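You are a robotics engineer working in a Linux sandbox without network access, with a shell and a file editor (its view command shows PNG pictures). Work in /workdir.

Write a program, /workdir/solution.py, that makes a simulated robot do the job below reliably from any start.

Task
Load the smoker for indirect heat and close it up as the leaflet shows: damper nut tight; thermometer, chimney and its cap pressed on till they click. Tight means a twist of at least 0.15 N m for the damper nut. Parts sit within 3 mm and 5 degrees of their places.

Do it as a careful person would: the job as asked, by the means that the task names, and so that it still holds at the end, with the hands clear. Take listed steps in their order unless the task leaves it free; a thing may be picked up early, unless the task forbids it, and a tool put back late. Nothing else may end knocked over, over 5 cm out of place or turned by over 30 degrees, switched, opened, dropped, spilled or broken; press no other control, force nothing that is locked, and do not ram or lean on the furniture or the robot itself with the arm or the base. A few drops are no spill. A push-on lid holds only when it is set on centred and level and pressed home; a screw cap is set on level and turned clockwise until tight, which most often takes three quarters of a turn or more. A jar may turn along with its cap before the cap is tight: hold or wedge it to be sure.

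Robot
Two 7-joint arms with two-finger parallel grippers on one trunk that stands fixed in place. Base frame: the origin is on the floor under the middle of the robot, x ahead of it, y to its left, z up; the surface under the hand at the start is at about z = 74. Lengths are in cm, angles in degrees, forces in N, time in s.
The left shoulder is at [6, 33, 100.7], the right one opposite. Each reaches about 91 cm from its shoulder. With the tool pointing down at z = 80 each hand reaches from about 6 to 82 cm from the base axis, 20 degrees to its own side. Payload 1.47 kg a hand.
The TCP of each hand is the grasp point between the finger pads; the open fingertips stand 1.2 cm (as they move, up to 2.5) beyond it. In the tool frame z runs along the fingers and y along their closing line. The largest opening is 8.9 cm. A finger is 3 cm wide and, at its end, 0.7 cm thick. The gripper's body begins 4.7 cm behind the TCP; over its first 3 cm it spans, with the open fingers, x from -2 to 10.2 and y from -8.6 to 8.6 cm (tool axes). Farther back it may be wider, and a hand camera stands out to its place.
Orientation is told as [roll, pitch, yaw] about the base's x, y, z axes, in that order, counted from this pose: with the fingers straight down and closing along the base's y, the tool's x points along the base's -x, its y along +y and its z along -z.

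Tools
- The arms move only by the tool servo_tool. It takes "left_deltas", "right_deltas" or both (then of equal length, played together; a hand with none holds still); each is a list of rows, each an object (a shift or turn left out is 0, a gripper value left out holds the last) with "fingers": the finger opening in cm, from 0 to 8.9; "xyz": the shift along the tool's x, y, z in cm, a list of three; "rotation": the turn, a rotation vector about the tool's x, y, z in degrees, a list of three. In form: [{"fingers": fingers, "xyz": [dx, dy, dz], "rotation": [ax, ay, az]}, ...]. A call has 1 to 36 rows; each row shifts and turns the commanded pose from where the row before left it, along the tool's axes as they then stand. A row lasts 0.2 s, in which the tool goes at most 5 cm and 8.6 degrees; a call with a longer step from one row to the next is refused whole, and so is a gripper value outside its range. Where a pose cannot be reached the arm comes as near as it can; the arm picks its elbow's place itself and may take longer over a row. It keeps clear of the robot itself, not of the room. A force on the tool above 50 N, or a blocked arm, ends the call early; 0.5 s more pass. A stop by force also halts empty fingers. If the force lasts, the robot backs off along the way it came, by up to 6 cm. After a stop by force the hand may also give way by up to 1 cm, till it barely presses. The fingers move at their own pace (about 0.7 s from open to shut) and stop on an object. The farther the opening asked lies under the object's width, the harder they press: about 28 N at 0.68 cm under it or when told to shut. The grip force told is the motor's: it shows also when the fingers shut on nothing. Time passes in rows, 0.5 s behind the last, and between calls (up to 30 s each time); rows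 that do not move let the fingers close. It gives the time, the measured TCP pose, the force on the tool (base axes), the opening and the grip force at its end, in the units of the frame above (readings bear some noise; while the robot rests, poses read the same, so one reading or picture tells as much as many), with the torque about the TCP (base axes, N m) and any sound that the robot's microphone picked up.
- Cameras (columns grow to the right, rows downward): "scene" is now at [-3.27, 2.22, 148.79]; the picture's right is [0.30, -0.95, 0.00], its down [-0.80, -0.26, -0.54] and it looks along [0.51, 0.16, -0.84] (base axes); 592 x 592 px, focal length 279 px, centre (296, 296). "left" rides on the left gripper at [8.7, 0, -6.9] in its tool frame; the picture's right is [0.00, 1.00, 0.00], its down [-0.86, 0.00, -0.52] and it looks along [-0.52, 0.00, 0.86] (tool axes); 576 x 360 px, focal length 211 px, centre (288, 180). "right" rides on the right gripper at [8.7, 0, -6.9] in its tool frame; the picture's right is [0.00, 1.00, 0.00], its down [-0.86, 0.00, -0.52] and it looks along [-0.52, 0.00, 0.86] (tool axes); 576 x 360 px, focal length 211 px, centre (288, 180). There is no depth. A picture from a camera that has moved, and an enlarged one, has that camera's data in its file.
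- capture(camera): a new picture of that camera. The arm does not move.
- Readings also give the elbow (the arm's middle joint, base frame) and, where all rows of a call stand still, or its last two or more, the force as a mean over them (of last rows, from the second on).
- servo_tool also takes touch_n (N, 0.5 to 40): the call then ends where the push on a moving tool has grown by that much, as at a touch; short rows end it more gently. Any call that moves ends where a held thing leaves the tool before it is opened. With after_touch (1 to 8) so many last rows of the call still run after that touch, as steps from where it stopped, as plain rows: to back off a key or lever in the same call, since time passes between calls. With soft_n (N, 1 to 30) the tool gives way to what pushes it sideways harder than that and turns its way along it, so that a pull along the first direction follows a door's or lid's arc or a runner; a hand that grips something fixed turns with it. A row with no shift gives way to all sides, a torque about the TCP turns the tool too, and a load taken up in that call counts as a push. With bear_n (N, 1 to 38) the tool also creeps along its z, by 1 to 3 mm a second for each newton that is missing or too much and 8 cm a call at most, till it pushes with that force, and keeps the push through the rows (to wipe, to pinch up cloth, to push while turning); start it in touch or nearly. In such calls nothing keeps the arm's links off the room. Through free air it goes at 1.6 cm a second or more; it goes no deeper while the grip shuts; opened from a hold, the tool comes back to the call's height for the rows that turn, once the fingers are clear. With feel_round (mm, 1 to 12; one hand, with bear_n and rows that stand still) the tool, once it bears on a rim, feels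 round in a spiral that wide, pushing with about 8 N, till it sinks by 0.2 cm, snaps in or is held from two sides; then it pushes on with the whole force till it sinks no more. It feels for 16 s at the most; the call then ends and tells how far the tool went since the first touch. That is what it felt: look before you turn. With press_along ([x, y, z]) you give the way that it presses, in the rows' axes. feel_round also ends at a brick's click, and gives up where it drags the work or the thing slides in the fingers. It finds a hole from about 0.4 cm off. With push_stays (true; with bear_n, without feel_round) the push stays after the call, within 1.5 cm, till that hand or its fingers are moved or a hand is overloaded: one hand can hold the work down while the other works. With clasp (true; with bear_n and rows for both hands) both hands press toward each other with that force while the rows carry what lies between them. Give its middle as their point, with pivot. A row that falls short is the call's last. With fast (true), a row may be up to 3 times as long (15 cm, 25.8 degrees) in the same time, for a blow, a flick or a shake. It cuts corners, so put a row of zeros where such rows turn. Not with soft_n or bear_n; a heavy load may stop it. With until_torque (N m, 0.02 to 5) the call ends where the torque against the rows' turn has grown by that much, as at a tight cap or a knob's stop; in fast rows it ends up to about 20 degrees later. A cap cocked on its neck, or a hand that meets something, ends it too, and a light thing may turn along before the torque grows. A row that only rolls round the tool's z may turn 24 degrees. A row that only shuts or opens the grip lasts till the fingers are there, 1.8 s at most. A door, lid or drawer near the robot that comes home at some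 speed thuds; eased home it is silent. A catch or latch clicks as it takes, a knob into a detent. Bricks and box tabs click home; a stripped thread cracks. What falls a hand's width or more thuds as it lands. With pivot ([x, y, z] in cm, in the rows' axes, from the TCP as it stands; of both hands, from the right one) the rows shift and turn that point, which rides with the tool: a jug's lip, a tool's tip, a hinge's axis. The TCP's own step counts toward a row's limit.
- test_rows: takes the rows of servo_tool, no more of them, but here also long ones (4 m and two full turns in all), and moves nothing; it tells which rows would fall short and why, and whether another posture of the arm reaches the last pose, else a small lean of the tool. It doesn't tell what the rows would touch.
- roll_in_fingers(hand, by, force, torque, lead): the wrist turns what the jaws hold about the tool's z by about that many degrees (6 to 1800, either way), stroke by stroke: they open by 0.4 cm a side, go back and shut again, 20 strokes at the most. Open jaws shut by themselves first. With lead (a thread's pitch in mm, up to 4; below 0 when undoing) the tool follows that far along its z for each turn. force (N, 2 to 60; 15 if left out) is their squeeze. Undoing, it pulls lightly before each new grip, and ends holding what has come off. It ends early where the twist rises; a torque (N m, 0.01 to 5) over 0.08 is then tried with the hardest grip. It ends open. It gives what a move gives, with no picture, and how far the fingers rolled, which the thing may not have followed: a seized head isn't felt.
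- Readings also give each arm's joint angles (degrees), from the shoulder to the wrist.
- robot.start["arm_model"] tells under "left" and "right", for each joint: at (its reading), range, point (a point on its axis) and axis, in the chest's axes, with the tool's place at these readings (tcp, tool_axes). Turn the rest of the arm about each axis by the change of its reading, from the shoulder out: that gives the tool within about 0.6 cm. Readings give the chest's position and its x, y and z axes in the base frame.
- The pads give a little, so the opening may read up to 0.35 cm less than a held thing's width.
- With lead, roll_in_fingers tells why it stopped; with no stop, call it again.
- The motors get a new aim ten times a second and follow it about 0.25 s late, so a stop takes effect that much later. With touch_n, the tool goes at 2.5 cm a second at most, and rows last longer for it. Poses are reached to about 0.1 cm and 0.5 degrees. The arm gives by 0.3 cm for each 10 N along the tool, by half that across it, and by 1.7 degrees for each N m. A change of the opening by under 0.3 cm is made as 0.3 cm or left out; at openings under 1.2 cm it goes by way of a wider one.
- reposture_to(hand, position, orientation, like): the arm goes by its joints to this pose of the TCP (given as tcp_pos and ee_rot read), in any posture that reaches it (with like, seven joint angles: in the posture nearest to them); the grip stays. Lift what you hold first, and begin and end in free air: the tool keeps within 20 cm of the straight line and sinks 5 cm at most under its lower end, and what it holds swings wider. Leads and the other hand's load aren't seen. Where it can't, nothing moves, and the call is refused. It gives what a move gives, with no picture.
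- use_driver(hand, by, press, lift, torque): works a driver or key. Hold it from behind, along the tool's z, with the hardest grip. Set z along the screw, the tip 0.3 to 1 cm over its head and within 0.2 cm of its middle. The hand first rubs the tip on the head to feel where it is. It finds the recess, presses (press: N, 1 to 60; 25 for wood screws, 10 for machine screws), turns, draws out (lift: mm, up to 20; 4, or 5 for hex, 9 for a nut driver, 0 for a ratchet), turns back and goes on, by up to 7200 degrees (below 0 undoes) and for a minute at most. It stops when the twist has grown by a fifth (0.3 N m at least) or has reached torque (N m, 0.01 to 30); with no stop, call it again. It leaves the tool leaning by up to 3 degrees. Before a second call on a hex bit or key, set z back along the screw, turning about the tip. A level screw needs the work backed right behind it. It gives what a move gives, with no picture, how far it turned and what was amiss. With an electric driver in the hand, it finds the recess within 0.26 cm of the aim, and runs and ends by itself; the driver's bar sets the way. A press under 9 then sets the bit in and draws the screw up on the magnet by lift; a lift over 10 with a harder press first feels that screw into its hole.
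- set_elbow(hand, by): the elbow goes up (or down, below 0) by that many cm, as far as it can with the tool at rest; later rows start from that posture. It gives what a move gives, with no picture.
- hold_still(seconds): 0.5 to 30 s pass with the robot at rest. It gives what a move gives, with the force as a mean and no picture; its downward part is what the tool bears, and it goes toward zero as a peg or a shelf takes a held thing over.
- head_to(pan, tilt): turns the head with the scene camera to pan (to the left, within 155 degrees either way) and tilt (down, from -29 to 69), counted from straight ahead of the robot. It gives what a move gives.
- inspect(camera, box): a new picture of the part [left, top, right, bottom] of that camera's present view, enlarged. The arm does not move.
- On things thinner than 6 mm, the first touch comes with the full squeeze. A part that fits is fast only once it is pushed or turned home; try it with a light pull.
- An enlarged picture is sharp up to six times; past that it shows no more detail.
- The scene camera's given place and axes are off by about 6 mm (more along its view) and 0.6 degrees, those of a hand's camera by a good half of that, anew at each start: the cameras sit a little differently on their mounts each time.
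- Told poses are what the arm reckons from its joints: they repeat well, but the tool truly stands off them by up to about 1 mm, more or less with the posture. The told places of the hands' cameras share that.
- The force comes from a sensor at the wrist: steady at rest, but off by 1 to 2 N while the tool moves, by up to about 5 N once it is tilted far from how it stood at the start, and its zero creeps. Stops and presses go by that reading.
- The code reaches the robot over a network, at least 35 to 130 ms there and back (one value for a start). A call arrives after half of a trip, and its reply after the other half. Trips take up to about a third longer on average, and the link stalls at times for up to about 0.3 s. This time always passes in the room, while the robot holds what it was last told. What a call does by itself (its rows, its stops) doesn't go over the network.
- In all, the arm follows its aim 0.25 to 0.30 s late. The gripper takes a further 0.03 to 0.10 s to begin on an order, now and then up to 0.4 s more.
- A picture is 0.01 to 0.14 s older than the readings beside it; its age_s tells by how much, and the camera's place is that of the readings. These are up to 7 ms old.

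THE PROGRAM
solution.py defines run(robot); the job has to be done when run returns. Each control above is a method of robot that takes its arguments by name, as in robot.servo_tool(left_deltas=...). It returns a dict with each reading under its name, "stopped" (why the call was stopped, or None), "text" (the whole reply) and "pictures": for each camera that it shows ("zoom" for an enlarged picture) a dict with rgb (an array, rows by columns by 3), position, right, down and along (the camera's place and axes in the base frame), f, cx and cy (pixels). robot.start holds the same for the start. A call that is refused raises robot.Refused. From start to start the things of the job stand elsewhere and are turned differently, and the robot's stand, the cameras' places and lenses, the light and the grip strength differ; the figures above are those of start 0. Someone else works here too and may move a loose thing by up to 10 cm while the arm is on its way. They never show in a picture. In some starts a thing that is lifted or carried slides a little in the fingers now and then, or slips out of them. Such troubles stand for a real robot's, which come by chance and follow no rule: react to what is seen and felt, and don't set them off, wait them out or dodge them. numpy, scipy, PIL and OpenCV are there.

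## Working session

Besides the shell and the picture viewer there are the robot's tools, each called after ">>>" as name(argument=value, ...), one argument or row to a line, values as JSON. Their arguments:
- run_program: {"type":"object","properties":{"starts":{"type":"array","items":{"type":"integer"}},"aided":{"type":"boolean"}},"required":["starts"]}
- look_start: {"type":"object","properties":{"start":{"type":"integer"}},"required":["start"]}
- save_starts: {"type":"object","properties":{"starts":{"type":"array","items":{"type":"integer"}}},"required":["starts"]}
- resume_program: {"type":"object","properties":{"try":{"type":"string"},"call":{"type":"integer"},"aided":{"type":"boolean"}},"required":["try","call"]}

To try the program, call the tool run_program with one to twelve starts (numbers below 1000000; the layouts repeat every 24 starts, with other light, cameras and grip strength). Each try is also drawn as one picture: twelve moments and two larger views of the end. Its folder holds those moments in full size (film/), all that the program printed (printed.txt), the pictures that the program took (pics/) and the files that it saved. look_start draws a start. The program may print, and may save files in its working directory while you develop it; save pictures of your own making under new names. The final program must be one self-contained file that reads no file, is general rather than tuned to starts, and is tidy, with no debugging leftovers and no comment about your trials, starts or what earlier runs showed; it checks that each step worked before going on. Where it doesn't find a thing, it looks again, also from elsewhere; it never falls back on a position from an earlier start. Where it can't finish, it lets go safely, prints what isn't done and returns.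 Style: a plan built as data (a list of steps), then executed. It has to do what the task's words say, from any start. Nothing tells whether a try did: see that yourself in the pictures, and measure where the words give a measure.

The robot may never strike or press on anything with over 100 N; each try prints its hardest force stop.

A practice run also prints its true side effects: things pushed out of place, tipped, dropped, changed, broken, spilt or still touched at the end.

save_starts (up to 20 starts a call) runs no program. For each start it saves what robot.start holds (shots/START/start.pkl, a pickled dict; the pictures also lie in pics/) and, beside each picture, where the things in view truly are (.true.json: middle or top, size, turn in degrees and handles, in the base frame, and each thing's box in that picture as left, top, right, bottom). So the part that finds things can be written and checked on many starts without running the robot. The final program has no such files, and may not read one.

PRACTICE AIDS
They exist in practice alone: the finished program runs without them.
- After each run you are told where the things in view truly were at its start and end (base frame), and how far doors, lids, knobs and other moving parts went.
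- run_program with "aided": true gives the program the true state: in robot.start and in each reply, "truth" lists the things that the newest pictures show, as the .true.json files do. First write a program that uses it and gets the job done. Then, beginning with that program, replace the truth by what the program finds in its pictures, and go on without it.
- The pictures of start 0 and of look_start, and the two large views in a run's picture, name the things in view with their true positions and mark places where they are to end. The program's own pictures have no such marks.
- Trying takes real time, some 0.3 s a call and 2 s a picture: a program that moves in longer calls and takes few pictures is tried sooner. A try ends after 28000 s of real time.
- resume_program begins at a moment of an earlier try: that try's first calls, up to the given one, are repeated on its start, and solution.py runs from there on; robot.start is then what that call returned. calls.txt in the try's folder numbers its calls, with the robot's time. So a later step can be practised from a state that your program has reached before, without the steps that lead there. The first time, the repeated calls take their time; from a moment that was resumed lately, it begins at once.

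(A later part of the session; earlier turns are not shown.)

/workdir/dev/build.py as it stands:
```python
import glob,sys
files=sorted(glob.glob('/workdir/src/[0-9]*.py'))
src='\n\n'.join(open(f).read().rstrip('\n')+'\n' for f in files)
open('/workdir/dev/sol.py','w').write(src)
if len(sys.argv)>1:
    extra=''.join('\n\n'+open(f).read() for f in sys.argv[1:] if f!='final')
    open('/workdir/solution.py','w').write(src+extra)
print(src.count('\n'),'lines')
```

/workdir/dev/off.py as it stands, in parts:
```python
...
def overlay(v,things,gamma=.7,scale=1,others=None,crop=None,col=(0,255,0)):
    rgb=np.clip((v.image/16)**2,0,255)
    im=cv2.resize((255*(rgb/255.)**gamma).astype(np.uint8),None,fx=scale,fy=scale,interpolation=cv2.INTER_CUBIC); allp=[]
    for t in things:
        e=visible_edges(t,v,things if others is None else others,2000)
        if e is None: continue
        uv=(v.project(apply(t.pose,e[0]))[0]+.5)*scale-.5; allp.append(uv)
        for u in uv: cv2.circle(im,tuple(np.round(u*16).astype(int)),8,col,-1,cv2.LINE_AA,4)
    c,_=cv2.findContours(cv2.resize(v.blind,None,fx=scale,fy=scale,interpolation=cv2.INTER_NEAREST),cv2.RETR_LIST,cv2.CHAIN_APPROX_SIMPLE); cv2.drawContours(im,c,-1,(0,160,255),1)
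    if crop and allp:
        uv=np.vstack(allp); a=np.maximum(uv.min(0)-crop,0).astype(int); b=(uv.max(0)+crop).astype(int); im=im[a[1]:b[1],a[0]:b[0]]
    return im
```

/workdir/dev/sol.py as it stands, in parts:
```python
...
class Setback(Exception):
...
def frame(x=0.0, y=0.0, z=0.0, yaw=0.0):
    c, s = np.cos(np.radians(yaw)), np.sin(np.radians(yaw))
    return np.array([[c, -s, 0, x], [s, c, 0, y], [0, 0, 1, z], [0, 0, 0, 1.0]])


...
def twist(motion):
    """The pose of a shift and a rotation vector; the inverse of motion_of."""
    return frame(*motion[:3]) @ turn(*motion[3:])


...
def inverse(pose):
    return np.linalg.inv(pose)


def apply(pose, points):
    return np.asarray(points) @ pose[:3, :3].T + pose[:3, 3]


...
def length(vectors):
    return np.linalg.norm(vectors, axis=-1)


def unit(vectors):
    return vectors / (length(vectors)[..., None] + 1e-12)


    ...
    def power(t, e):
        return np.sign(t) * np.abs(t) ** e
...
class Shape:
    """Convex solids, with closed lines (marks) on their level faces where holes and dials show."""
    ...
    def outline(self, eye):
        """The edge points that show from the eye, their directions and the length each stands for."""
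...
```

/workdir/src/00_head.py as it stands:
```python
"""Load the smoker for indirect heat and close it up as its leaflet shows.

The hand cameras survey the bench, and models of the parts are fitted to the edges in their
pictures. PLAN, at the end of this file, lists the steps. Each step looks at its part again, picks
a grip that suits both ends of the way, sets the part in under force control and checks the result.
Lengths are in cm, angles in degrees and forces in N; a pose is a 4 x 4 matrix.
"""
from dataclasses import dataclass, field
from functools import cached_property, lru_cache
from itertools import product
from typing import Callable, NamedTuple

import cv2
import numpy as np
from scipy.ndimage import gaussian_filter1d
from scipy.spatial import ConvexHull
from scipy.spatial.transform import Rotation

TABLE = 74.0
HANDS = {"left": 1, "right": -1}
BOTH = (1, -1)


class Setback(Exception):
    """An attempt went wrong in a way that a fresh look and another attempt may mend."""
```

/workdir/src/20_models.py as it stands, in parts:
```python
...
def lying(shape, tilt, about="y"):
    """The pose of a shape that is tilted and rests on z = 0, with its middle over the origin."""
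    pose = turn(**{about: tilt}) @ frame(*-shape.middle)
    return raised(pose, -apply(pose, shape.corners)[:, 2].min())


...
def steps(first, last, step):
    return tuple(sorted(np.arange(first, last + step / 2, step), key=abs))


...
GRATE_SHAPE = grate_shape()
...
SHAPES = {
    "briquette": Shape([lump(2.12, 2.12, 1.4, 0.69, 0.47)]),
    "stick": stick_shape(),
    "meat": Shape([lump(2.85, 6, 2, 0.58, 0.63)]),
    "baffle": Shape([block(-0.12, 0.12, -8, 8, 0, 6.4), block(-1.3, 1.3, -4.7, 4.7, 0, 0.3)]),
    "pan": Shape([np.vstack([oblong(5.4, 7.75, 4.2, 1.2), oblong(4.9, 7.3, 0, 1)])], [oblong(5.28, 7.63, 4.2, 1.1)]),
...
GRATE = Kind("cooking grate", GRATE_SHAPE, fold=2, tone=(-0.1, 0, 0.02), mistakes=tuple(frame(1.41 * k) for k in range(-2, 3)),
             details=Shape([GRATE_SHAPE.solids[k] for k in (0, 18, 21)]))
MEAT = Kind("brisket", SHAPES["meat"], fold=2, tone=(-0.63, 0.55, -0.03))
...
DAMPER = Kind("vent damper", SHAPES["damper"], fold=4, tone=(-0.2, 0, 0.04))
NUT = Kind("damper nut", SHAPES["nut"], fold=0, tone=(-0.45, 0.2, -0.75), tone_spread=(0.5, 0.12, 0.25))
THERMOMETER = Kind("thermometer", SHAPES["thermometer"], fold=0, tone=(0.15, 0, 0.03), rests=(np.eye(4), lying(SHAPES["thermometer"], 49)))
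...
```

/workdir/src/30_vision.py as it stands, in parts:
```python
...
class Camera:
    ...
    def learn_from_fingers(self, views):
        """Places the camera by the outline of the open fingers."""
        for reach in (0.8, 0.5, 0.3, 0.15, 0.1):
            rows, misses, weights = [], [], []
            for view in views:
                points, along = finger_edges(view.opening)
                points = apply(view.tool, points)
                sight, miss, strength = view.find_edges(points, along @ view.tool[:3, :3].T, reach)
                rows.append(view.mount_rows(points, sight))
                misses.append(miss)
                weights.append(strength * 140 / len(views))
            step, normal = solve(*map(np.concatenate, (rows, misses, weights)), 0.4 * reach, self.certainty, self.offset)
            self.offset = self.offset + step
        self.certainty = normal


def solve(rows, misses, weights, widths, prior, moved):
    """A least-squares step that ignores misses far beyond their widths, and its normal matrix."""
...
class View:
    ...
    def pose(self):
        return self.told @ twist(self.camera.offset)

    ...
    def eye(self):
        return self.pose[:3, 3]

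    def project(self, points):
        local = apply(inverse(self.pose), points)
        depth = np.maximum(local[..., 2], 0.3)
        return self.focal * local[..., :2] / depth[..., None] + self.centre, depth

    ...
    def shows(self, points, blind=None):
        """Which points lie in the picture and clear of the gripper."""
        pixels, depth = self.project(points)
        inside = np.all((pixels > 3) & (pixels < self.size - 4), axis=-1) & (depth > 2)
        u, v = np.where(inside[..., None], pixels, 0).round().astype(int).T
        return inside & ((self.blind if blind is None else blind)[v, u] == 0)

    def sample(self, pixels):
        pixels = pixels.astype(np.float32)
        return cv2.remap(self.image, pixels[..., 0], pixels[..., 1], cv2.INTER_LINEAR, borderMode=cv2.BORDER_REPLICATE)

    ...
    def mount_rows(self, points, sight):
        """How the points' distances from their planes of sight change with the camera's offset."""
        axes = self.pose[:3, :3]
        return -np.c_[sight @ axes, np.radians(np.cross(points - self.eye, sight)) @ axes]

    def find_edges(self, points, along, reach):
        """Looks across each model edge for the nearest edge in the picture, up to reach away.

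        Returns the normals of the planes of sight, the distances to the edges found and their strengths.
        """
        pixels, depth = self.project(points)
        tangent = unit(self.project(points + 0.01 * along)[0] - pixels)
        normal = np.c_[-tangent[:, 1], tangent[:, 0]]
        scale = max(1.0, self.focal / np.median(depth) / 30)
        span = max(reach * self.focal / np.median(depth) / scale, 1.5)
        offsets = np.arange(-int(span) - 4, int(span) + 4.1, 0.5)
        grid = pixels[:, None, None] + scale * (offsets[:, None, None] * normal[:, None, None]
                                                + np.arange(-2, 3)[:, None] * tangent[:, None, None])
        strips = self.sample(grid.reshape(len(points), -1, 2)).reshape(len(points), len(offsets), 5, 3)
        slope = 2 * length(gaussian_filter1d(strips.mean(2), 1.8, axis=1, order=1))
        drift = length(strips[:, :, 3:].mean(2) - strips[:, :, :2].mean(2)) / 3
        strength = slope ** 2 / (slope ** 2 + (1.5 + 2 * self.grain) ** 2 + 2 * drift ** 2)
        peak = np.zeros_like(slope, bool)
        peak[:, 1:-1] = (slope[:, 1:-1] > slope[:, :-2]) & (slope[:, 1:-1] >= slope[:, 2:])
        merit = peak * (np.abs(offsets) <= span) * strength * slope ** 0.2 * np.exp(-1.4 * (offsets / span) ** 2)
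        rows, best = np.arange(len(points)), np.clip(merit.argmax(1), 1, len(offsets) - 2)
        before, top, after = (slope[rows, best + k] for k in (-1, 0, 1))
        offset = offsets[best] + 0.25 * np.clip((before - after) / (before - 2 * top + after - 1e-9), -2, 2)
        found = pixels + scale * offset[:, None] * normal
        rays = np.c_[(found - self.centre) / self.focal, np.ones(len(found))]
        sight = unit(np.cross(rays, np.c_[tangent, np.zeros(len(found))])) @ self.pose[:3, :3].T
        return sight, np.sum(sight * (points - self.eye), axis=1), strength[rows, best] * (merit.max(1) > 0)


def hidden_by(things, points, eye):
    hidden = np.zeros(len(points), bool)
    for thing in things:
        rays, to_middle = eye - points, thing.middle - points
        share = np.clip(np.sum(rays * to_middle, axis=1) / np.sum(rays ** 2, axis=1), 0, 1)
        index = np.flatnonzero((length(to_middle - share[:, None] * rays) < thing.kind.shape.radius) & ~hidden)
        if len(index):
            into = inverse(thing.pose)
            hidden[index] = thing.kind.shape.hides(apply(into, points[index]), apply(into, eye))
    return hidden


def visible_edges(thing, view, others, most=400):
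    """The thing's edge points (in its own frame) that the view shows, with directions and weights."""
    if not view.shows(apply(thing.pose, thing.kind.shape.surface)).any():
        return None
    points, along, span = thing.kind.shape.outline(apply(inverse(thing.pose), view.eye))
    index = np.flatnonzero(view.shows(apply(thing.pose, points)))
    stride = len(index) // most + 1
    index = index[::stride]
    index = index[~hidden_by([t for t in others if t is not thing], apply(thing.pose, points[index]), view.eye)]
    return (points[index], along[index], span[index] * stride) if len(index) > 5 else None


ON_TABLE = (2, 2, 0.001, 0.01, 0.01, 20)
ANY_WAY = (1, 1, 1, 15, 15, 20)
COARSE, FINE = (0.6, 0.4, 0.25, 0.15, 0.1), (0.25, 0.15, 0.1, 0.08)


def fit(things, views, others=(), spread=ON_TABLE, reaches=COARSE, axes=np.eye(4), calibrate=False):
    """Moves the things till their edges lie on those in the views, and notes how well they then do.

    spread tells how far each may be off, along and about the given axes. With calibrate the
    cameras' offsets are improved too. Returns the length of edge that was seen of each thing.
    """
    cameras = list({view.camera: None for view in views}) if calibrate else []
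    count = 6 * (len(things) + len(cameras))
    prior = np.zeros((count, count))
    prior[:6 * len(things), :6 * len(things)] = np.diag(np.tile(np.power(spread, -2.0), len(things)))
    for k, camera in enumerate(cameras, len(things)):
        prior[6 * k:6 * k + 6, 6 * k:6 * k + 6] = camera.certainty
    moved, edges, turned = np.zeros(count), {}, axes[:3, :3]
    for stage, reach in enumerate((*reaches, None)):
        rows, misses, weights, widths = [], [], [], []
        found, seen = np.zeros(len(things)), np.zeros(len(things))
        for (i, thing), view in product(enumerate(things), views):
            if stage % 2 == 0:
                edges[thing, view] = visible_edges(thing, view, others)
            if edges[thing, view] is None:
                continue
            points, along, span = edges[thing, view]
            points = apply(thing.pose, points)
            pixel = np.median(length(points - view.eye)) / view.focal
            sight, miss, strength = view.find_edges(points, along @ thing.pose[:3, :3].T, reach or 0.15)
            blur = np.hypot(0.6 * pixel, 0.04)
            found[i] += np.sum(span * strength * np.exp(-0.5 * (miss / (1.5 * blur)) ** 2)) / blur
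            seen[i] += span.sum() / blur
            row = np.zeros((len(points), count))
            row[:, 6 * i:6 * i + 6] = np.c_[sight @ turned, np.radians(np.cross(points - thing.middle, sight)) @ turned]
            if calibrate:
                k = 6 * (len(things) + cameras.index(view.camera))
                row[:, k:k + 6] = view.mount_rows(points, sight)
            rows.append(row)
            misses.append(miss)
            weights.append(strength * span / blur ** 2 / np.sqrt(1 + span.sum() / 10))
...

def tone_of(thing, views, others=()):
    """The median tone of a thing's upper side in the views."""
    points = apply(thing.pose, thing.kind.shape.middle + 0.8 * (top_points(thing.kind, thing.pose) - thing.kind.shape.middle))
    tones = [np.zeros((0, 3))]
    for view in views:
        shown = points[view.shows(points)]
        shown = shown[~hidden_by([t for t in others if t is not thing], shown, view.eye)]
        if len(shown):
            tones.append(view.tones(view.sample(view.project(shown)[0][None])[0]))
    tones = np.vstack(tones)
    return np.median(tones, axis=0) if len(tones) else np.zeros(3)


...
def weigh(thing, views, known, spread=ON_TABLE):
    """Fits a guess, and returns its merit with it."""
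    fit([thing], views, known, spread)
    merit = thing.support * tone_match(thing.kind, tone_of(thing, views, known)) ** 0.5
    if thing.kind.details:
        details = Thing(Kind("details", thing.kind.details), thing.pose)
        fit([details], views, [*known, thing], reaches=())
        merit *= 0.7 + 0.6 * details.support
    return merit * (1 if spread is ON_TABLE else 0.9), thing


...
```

View /tmp/m.png

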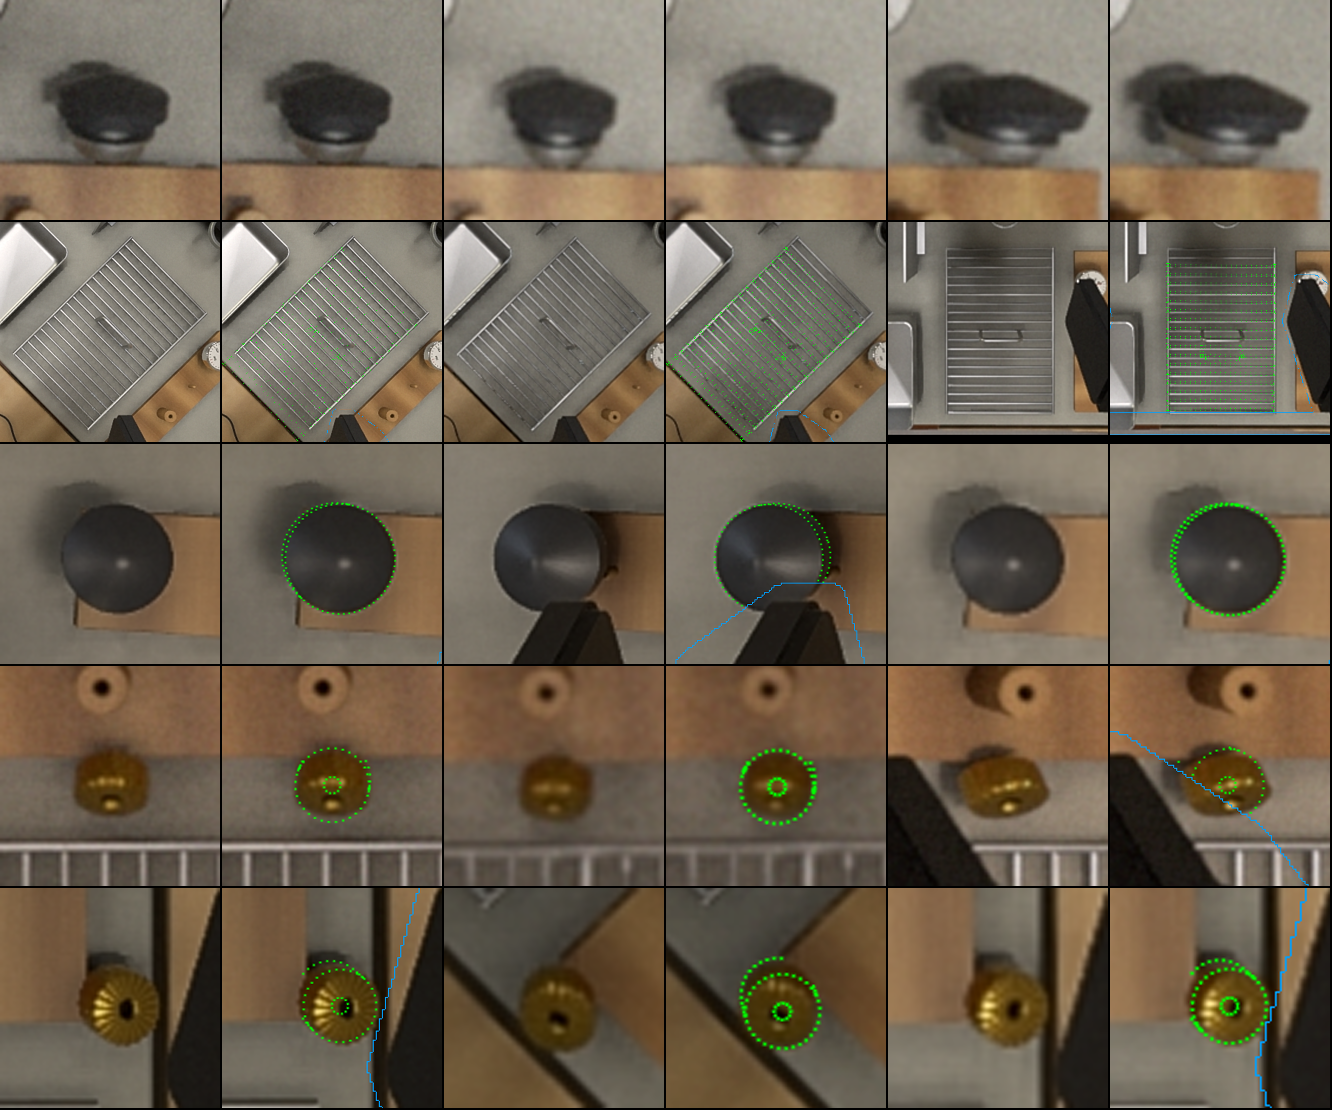

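```bash
cd /workdir && python - <<'EOF'
p='src/30_vision.py'; s=open(p).read()
a=s.index('    def find_edges(self'); b=s.index('def hidden_by')
s=s[:a]+'''
class Scan:
    """What a view shows across model edges, up to reach to either side of them."""

    def __init__(self, view, points, along, reach):
        self.sight = unit(np.cross(points - view.eye, along))
        pixels, depth = view.project(points)
        tangent = unit(view.project(points + 0.01 * along)[0] - pixels)
        normal = np.c_[-tangent[:, 1], tangent[:, 0]]
        per_cm = np.sum((view.project(points + 0.01 * self.sight)[0] - pixels) * normal, axis=1) / 0.01
        pixel = np.median(depth) / view.focal
        scale = max(1.0, 0.03 / pixel)
        self.blur = np.hypot(0.6 * pixel, 0.04)
        self.pitch = 0.5 * scale / per_cm                  # cm along the normal of the plane of sight per sample
        self.span = max(2 * reach / pixel / scale, 3)
        self.steps = np.arange(-int(self.span) - 9, int(self.span) + 10)
        grid = pixels[:, None, None] + scale * (0.5 * self.steps[:, None, None] * normal[:, None, None]
                                                + np.arange(-2, 3)[:, None] * tangent[:, None, None])
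        strips = view.sample(grid.reshape(len(points), -1, 2)).reshape(len(points), -1, 5, 3)
        self.slope = slope = 2 * length(gaussian_filter1d(strips.mean(2), 1.8, axis=1, order=1))
        drift = length(strips[:, :, 3:].mean(2) - strips[:, :, :2].mean(2)) / 3
        crisp = np.maximum(slope - np.minimum(np.roll(slope, 6, 1), np.roll(slope, -6, 1)), 0) ** 2
        peak = (slope > np.roll(slope, 1, 1)) & (slope >= np.roll(slope, -1, 1)) & (np.abs(self.steps) <= self.span)
        self.strength = peak * crisp / (crisp + (1 + 1.5 * view.grain) ** 2 + 2 * drift ** 2)

    def nearest(self):
        """How far each point lies from the likeliest edge across it, and how clear that edge is."""
        merit = self.strength * self.slope ** 0.2 * np.exp(-1.4 * (self.steps / self.span) ** 2)
        rows, best = np.arange(len(merit)), np.clip(merit.argmax(1), 1, len(self.steps) - 2)
        before, top, after = (self.slope[rows, best + k] for k in (-1, 0, 1))
        between = 0.5 * np.clip((before - after) / (before - 2 * top + after - 1e-9), -1, 1)
        return -(self.steps[best] + between) * self.pitch, self.strength[rows, best]

    def votes(self, shifts, width):
        """How clear an edge each point would lie on after each of the shifts (one column for each)."""
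        sigma = max(width, self.blur) / np.median(np.abs(self.pitch))
        spread = self.strength.copy()
        for k in range(1, int(2 * sigma) + 2):
            fall = np.exp(-0.5 * (k / sigma) ** 2)
            spread = np.maximum(spread, fall * np.maximum(np.roll(self.strength, k, 1), np.roll(self.strength, -k, 1)))
        index = np.clip(np.rint(shifts / self.pitch[:, None]).astype(int) - self.steps[0], 0, len(self.steps) - 1)
        return np.take_along_axis(spread, index, axis=1)


'''+s[b:]
s=s.replace('''                sight, miss, strength = view.find_edges(points, along @ view.tool[:3, :3].T, reach)
                rows.append(view.mount_rows(points, sight))
''','''                scan = Scan(view, points, along @ view.tool[:3, :3].T, reach)
                miss, strength = scan.nearest()
                rows.append(view.mount_rows(points, scan.sight))
''')
a=s.index('ON_TABLE = '); b=s.index('def tone_of')
s=s[:a]+'''ON_TABLE = (2, 2, 0.001, 0.01, 0.01, 20)
ANY_WAY = (1, 1, 1, 15, 15, 20)
DICE = np.random.default_rng(0).uniform(-1, 1, (700, 6)) * np.r_[0, np.ones(699)][:, None]


def scans_of(thing, edges, reach, axes):
    """For each view: its scan of the thing's edges, their lengths, and how a motion shifts each across itself."""
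    for view, (points, along, span) in edges.items():
        points = apply(thing.pose, points)
        scan = Scan(view, points, along @ thing.pose[:3, :3].T, reach)
        yield view, scan, span, np.c_[scan.sight @ axes, np.radians(np.cross(points - thing.middle, scan.sight)) @ axes]


def nudge(thing, motion, axes):
    pivot = frame(*thing.middle)
    thing.pose = pivot @ twist(np.r_[axes @ motion[:3], axes @ motion[3:]]) @ inverse(pivot) @ thing.pose


def vote(thing, edges, spread, reach, axes):
    """The motion, up to reach, that puts most of the thing's edges on edges in the views."""
    scans = list(scans_of(thing, edges, 1.5 * reach, axes))
    scope = np.minimum(1.5 * np.array(spread), np.repeat([reach, np.degrees(reach / thing.kind.shape.radius)], 3))
    motions = DICE * scope
    for width in (reach / 5, 0):
        tally = sum((span / scan.blur) @ scan.votes(rows @ motions.T, width) for _, scan, span, rows in scans)
        ranked = motions[np.argsort(-tally * (1 - 0.01 * np.sum(np.square(motions / spread), axis=1)))]
        motions = np.resize(ranked[:10], DICE.shape) + 0.22 * DICE * scope
    return ranked[0]


def fit(things, views, others=(), spread=ON_TABLE, reach=0.7, axes=np.eye(3), calibrate=False):
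    """Moves the things, by up to about reach, till their edges lie on those in the views.

    spread tells how far each may be off, along and about the given axes. With calibrate the
    cameras' offsets are improved too.
    """
    cameras = list(dict.fromkeys(view.camera for view in views)) if calibrate else []
    prior = block_diag(*[np.diag(np.power(spread, -2.0))] * len(things), *(camera.certainty for camera in cameras))
    moved = np.zeros((len(things) + len(cameras), 6))
    for i, thing in enumerate(things):
        edges = visible_edges(thing, views, others, 120)
        if edges and not calibrate:
            moved[i] = vote(thing, edges, spread, reach, axes)
            nudge(thing, moved[i], axes)
    edges = [visible_edges(thing, views, others) for thing in things]
    for reach in (0.4, 0.3, 0.2, 0.12, 0.08) if calibrate else (0.2, 0.12, 0.08):
        terms = []
        for i, thing in enumerate(things):
            for view, scan, span, own in scans_of(thing, edges[i], reach, axes):
                miss, strength = scan.nearest()
                rows = np.zeros((len(miss), *moved.shape))
                rows[:, i] = own
                if calibrate:
                    points = apply(thing.pose, edges[i][view][0])
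                    rows[:, len(things) + cameras.index(view.camera)] = view.mount_rows(points, scan.sight)
                terms.append((rows.reshape(len(miss), -1), miss, strength * span / scan.blur ** 2 / np.sqrt(1 + span.sum() / 10),
                              np.full(len(miss), max(0.35 * reach, 1.3 * scan.blur))))
        if not terms:
            break
        step, normal = solve(*map(np.concatenate, zip(*terms)), prior, moved.ravel())
        moved += step.reshape(-1, 6)
        for thing, motion in zip(things, step.reshape(-1, 6)):
            nudge(thing, motion, axes)
        for camera, motion in zip(cameras, step.reshape(-1, 6)[len(things):]):
            camera.offset = camera.offset + motion
    for thing, seen in zip(things, edges):
        thing.support = support_of(thing, seen)
    for k, camera in enumerate(cameras, len(things)):
        own = slice(6 * k, 6 * k + 6)
        camera.certainty = inverse(inverse(normal)[own, own] + np.diag(np.repeat([0.01, 0.03], 3) ** 2))


def support_of(thing, edges):
    """The share of the thing's visible edges that the views bear out. A glimpse of it counts for little."""
    found = seen = most = 0.0
    for _, scan, span, _ in scans_of(thing, edges, 0.15, np.eye(3)):
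        miss, strength = scan.nearest()
        found += np.sum(span * strength * np.exp(-0.5 * (miss / (1.5 * scan.blur)) ** 2)) / scan.blur
        seen += span.sum() / scan.blur
        most = max(most, span.sum())
    return found / (seen + 1e-9) * min(1.0, most / (2.5 * thing.kind.shape.radius))


'''+s[b:]
a=s.index('def visible_edges'); b=s.index('ON_TABLE = ')
s=s[:a]+'''def visible_edges(thing, views, others, most=400):
    """For each view that shows the thing: edge points in its own frame, their directions and lengths."""
    edges, others = {}, [other for other in others if other is not thing]
    for view in views:
        if view.shows(apply(thing.pose, thing.kind.shape.surface)).any():
            points, along, span = thing.kind.shape.outline(apply(inverse(thing.pose), view.eye))
            index = np.flatnonzero(view.shows(apply(thing.pose, points)))
            stride = len(index) // most + 1
            index = index[::stride]
            index = index[~hidden_by(others, apply(thing.pose, points[index]), view.eye)]
            if len(index) > 5:
                edges[view] = points[index], along[index], span[index] * stride
    return edges


'''+s[b:]
s=s.replace('''        fit([details], views, [*known, thing], reaches=())
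        merit *= 0.7 + 0.6 * details.support''','''        merit *= 0.7 + 0.6 * support_of(details, visible_edges(details, views, [*known, thing]))''')
open(p,'w').write(s)
p='src/00_head.py'; s=open(p).read()
s=s.replace("from scipy.ndimage","from scipy.linalg import block_diag\nfrom scipy.ndimage"); open(p,'w').write(s)
p='src/20_models.py'; s=open(p).read()
s=s.replace("Shape([GRATE_SHAPE.solids[k] for k in (0, 18, 21)])","Shape(GRATE_SHAPE.solids[-3:])")
s=s.replace('''tone=(-0.45, 0.2, -0.75),''','''rests=(np.eye(4), lying(SHAPES["nut"], 50)), tone=(-0.45, 0.2, -0.75),''')
open(p,'w').write(s)
p='dev/off.py'; s=open(p).read()
s=s.replace("e=visible_edges(t,v,things if others is None else others,2000)","e=visible_edges(t,[v],things if others is None else others,2000).get(v)"); open(p,'w').write(s)
EOF
python dev/build.py; export OMP_NUM_THREADS=1 OPENBLAS_NUM_THREADS=1;  (python dev/t3.py 0 1 2 3 4 5 > /tmp/a.txt 2>&1 & python dev/t3.py 6 7 8 9 10 11 > /tmp/b.txt 2>&1; wait); cat /tmp/a.txt /tmp/b.txt
```

```text
836 lines
0 25 bench [56.4  12.14] 0.05 [('lid', 0.64, -93), ('fireb', 0.62, -90), ('fitti', 0.5, -93)] 
1 22 bench [61.62 17.35] -0.19 [('lid', 0.62, -3), ('fireb', 0.6, -91), ('fitti', 0.66, -90)] 
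2 26 bench [61.31 17.14] 0.11 [('lid', 0.68, -90), ('fireb', 0.47, -93), ('fitti', 0.59, -90)] grease cup m0.44 w0.40 tilt0 dz0.1
3 31 bench [56.46  2.32] 0.01 [('lid', 0.69, -89), ('fireb', 0.54, -90), ('fitti', 0.5, -90)] thermometer m0.51 w0.25 tilt49 dz-0.0; MISS chimney pipe [66.5  2.8 75.9] [(array([42.71, 61.17, 75.95]), np.float64(0.38))]
4 25 bench [51.31  7.  ] -0.01 [('lid', 0.72, -90), ('fireb', 0.66, -1), ('fitti', 0.56, -90)] damper nut m0.41 w0.24 tilt15 dz-0.2
5 25 bench [56.69 12.21] 0.19 [('fireb', 0.67, -90), ('lid', 0.58, -92), ('fitti', 0.6, -88)] 
6 25 bench [51.37 17.08] -0.14 [('lid', 0.72, -95), ('fireb', 0.55, -89), ('fitti', 0.49, -90)] 
7 30 bench [56.47 12.05] 0.03 [('lid', 0.71, -90), ('fireb', 0.51, 14), ('fitti', 0.64, -90)] damper nut m0.38 w0.18 tilt50 dz-0.0; MISS chimney pipe [75.5 37.1 75.9] [(array([42.73, 70.15, 75.95]), np.float64(0.48))]
8 27 bench [56.2 17.1] 0.06 [('lid', 0.7, -90), ('fireb', 0.45, -90), ('fitti', 0.57, -89)] 
9 28 bench [61.47 12.11] 0.16 [('fireb', 0.58, -90), ('lid', 0.52, -95), ('fitti', 0.61, -88)] grease cup m0.45 w0.40 tilt0 dz0.0; thermometer m0.56 w0.28 tilt49 dz-0.0; chimney pipe m0.35 w0.33 tilt90 dz0.0
10 24 bench [56.12 12.07] 0.08 [('fireb', 0.62, -90), ('lid', 0.58, -84), ('fitti', 0.64, -90)] 
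11 39 bench [56.33  2.15] -0.03 [('lid', 0.51, -89), ('fireb', 0.48, -90), ('fitti', 0.54, -91)] MISS chimney pipe [85.1 31.8 75.9] []; MISS chimney cap [ 70.5 -39.4  76.2] []
```

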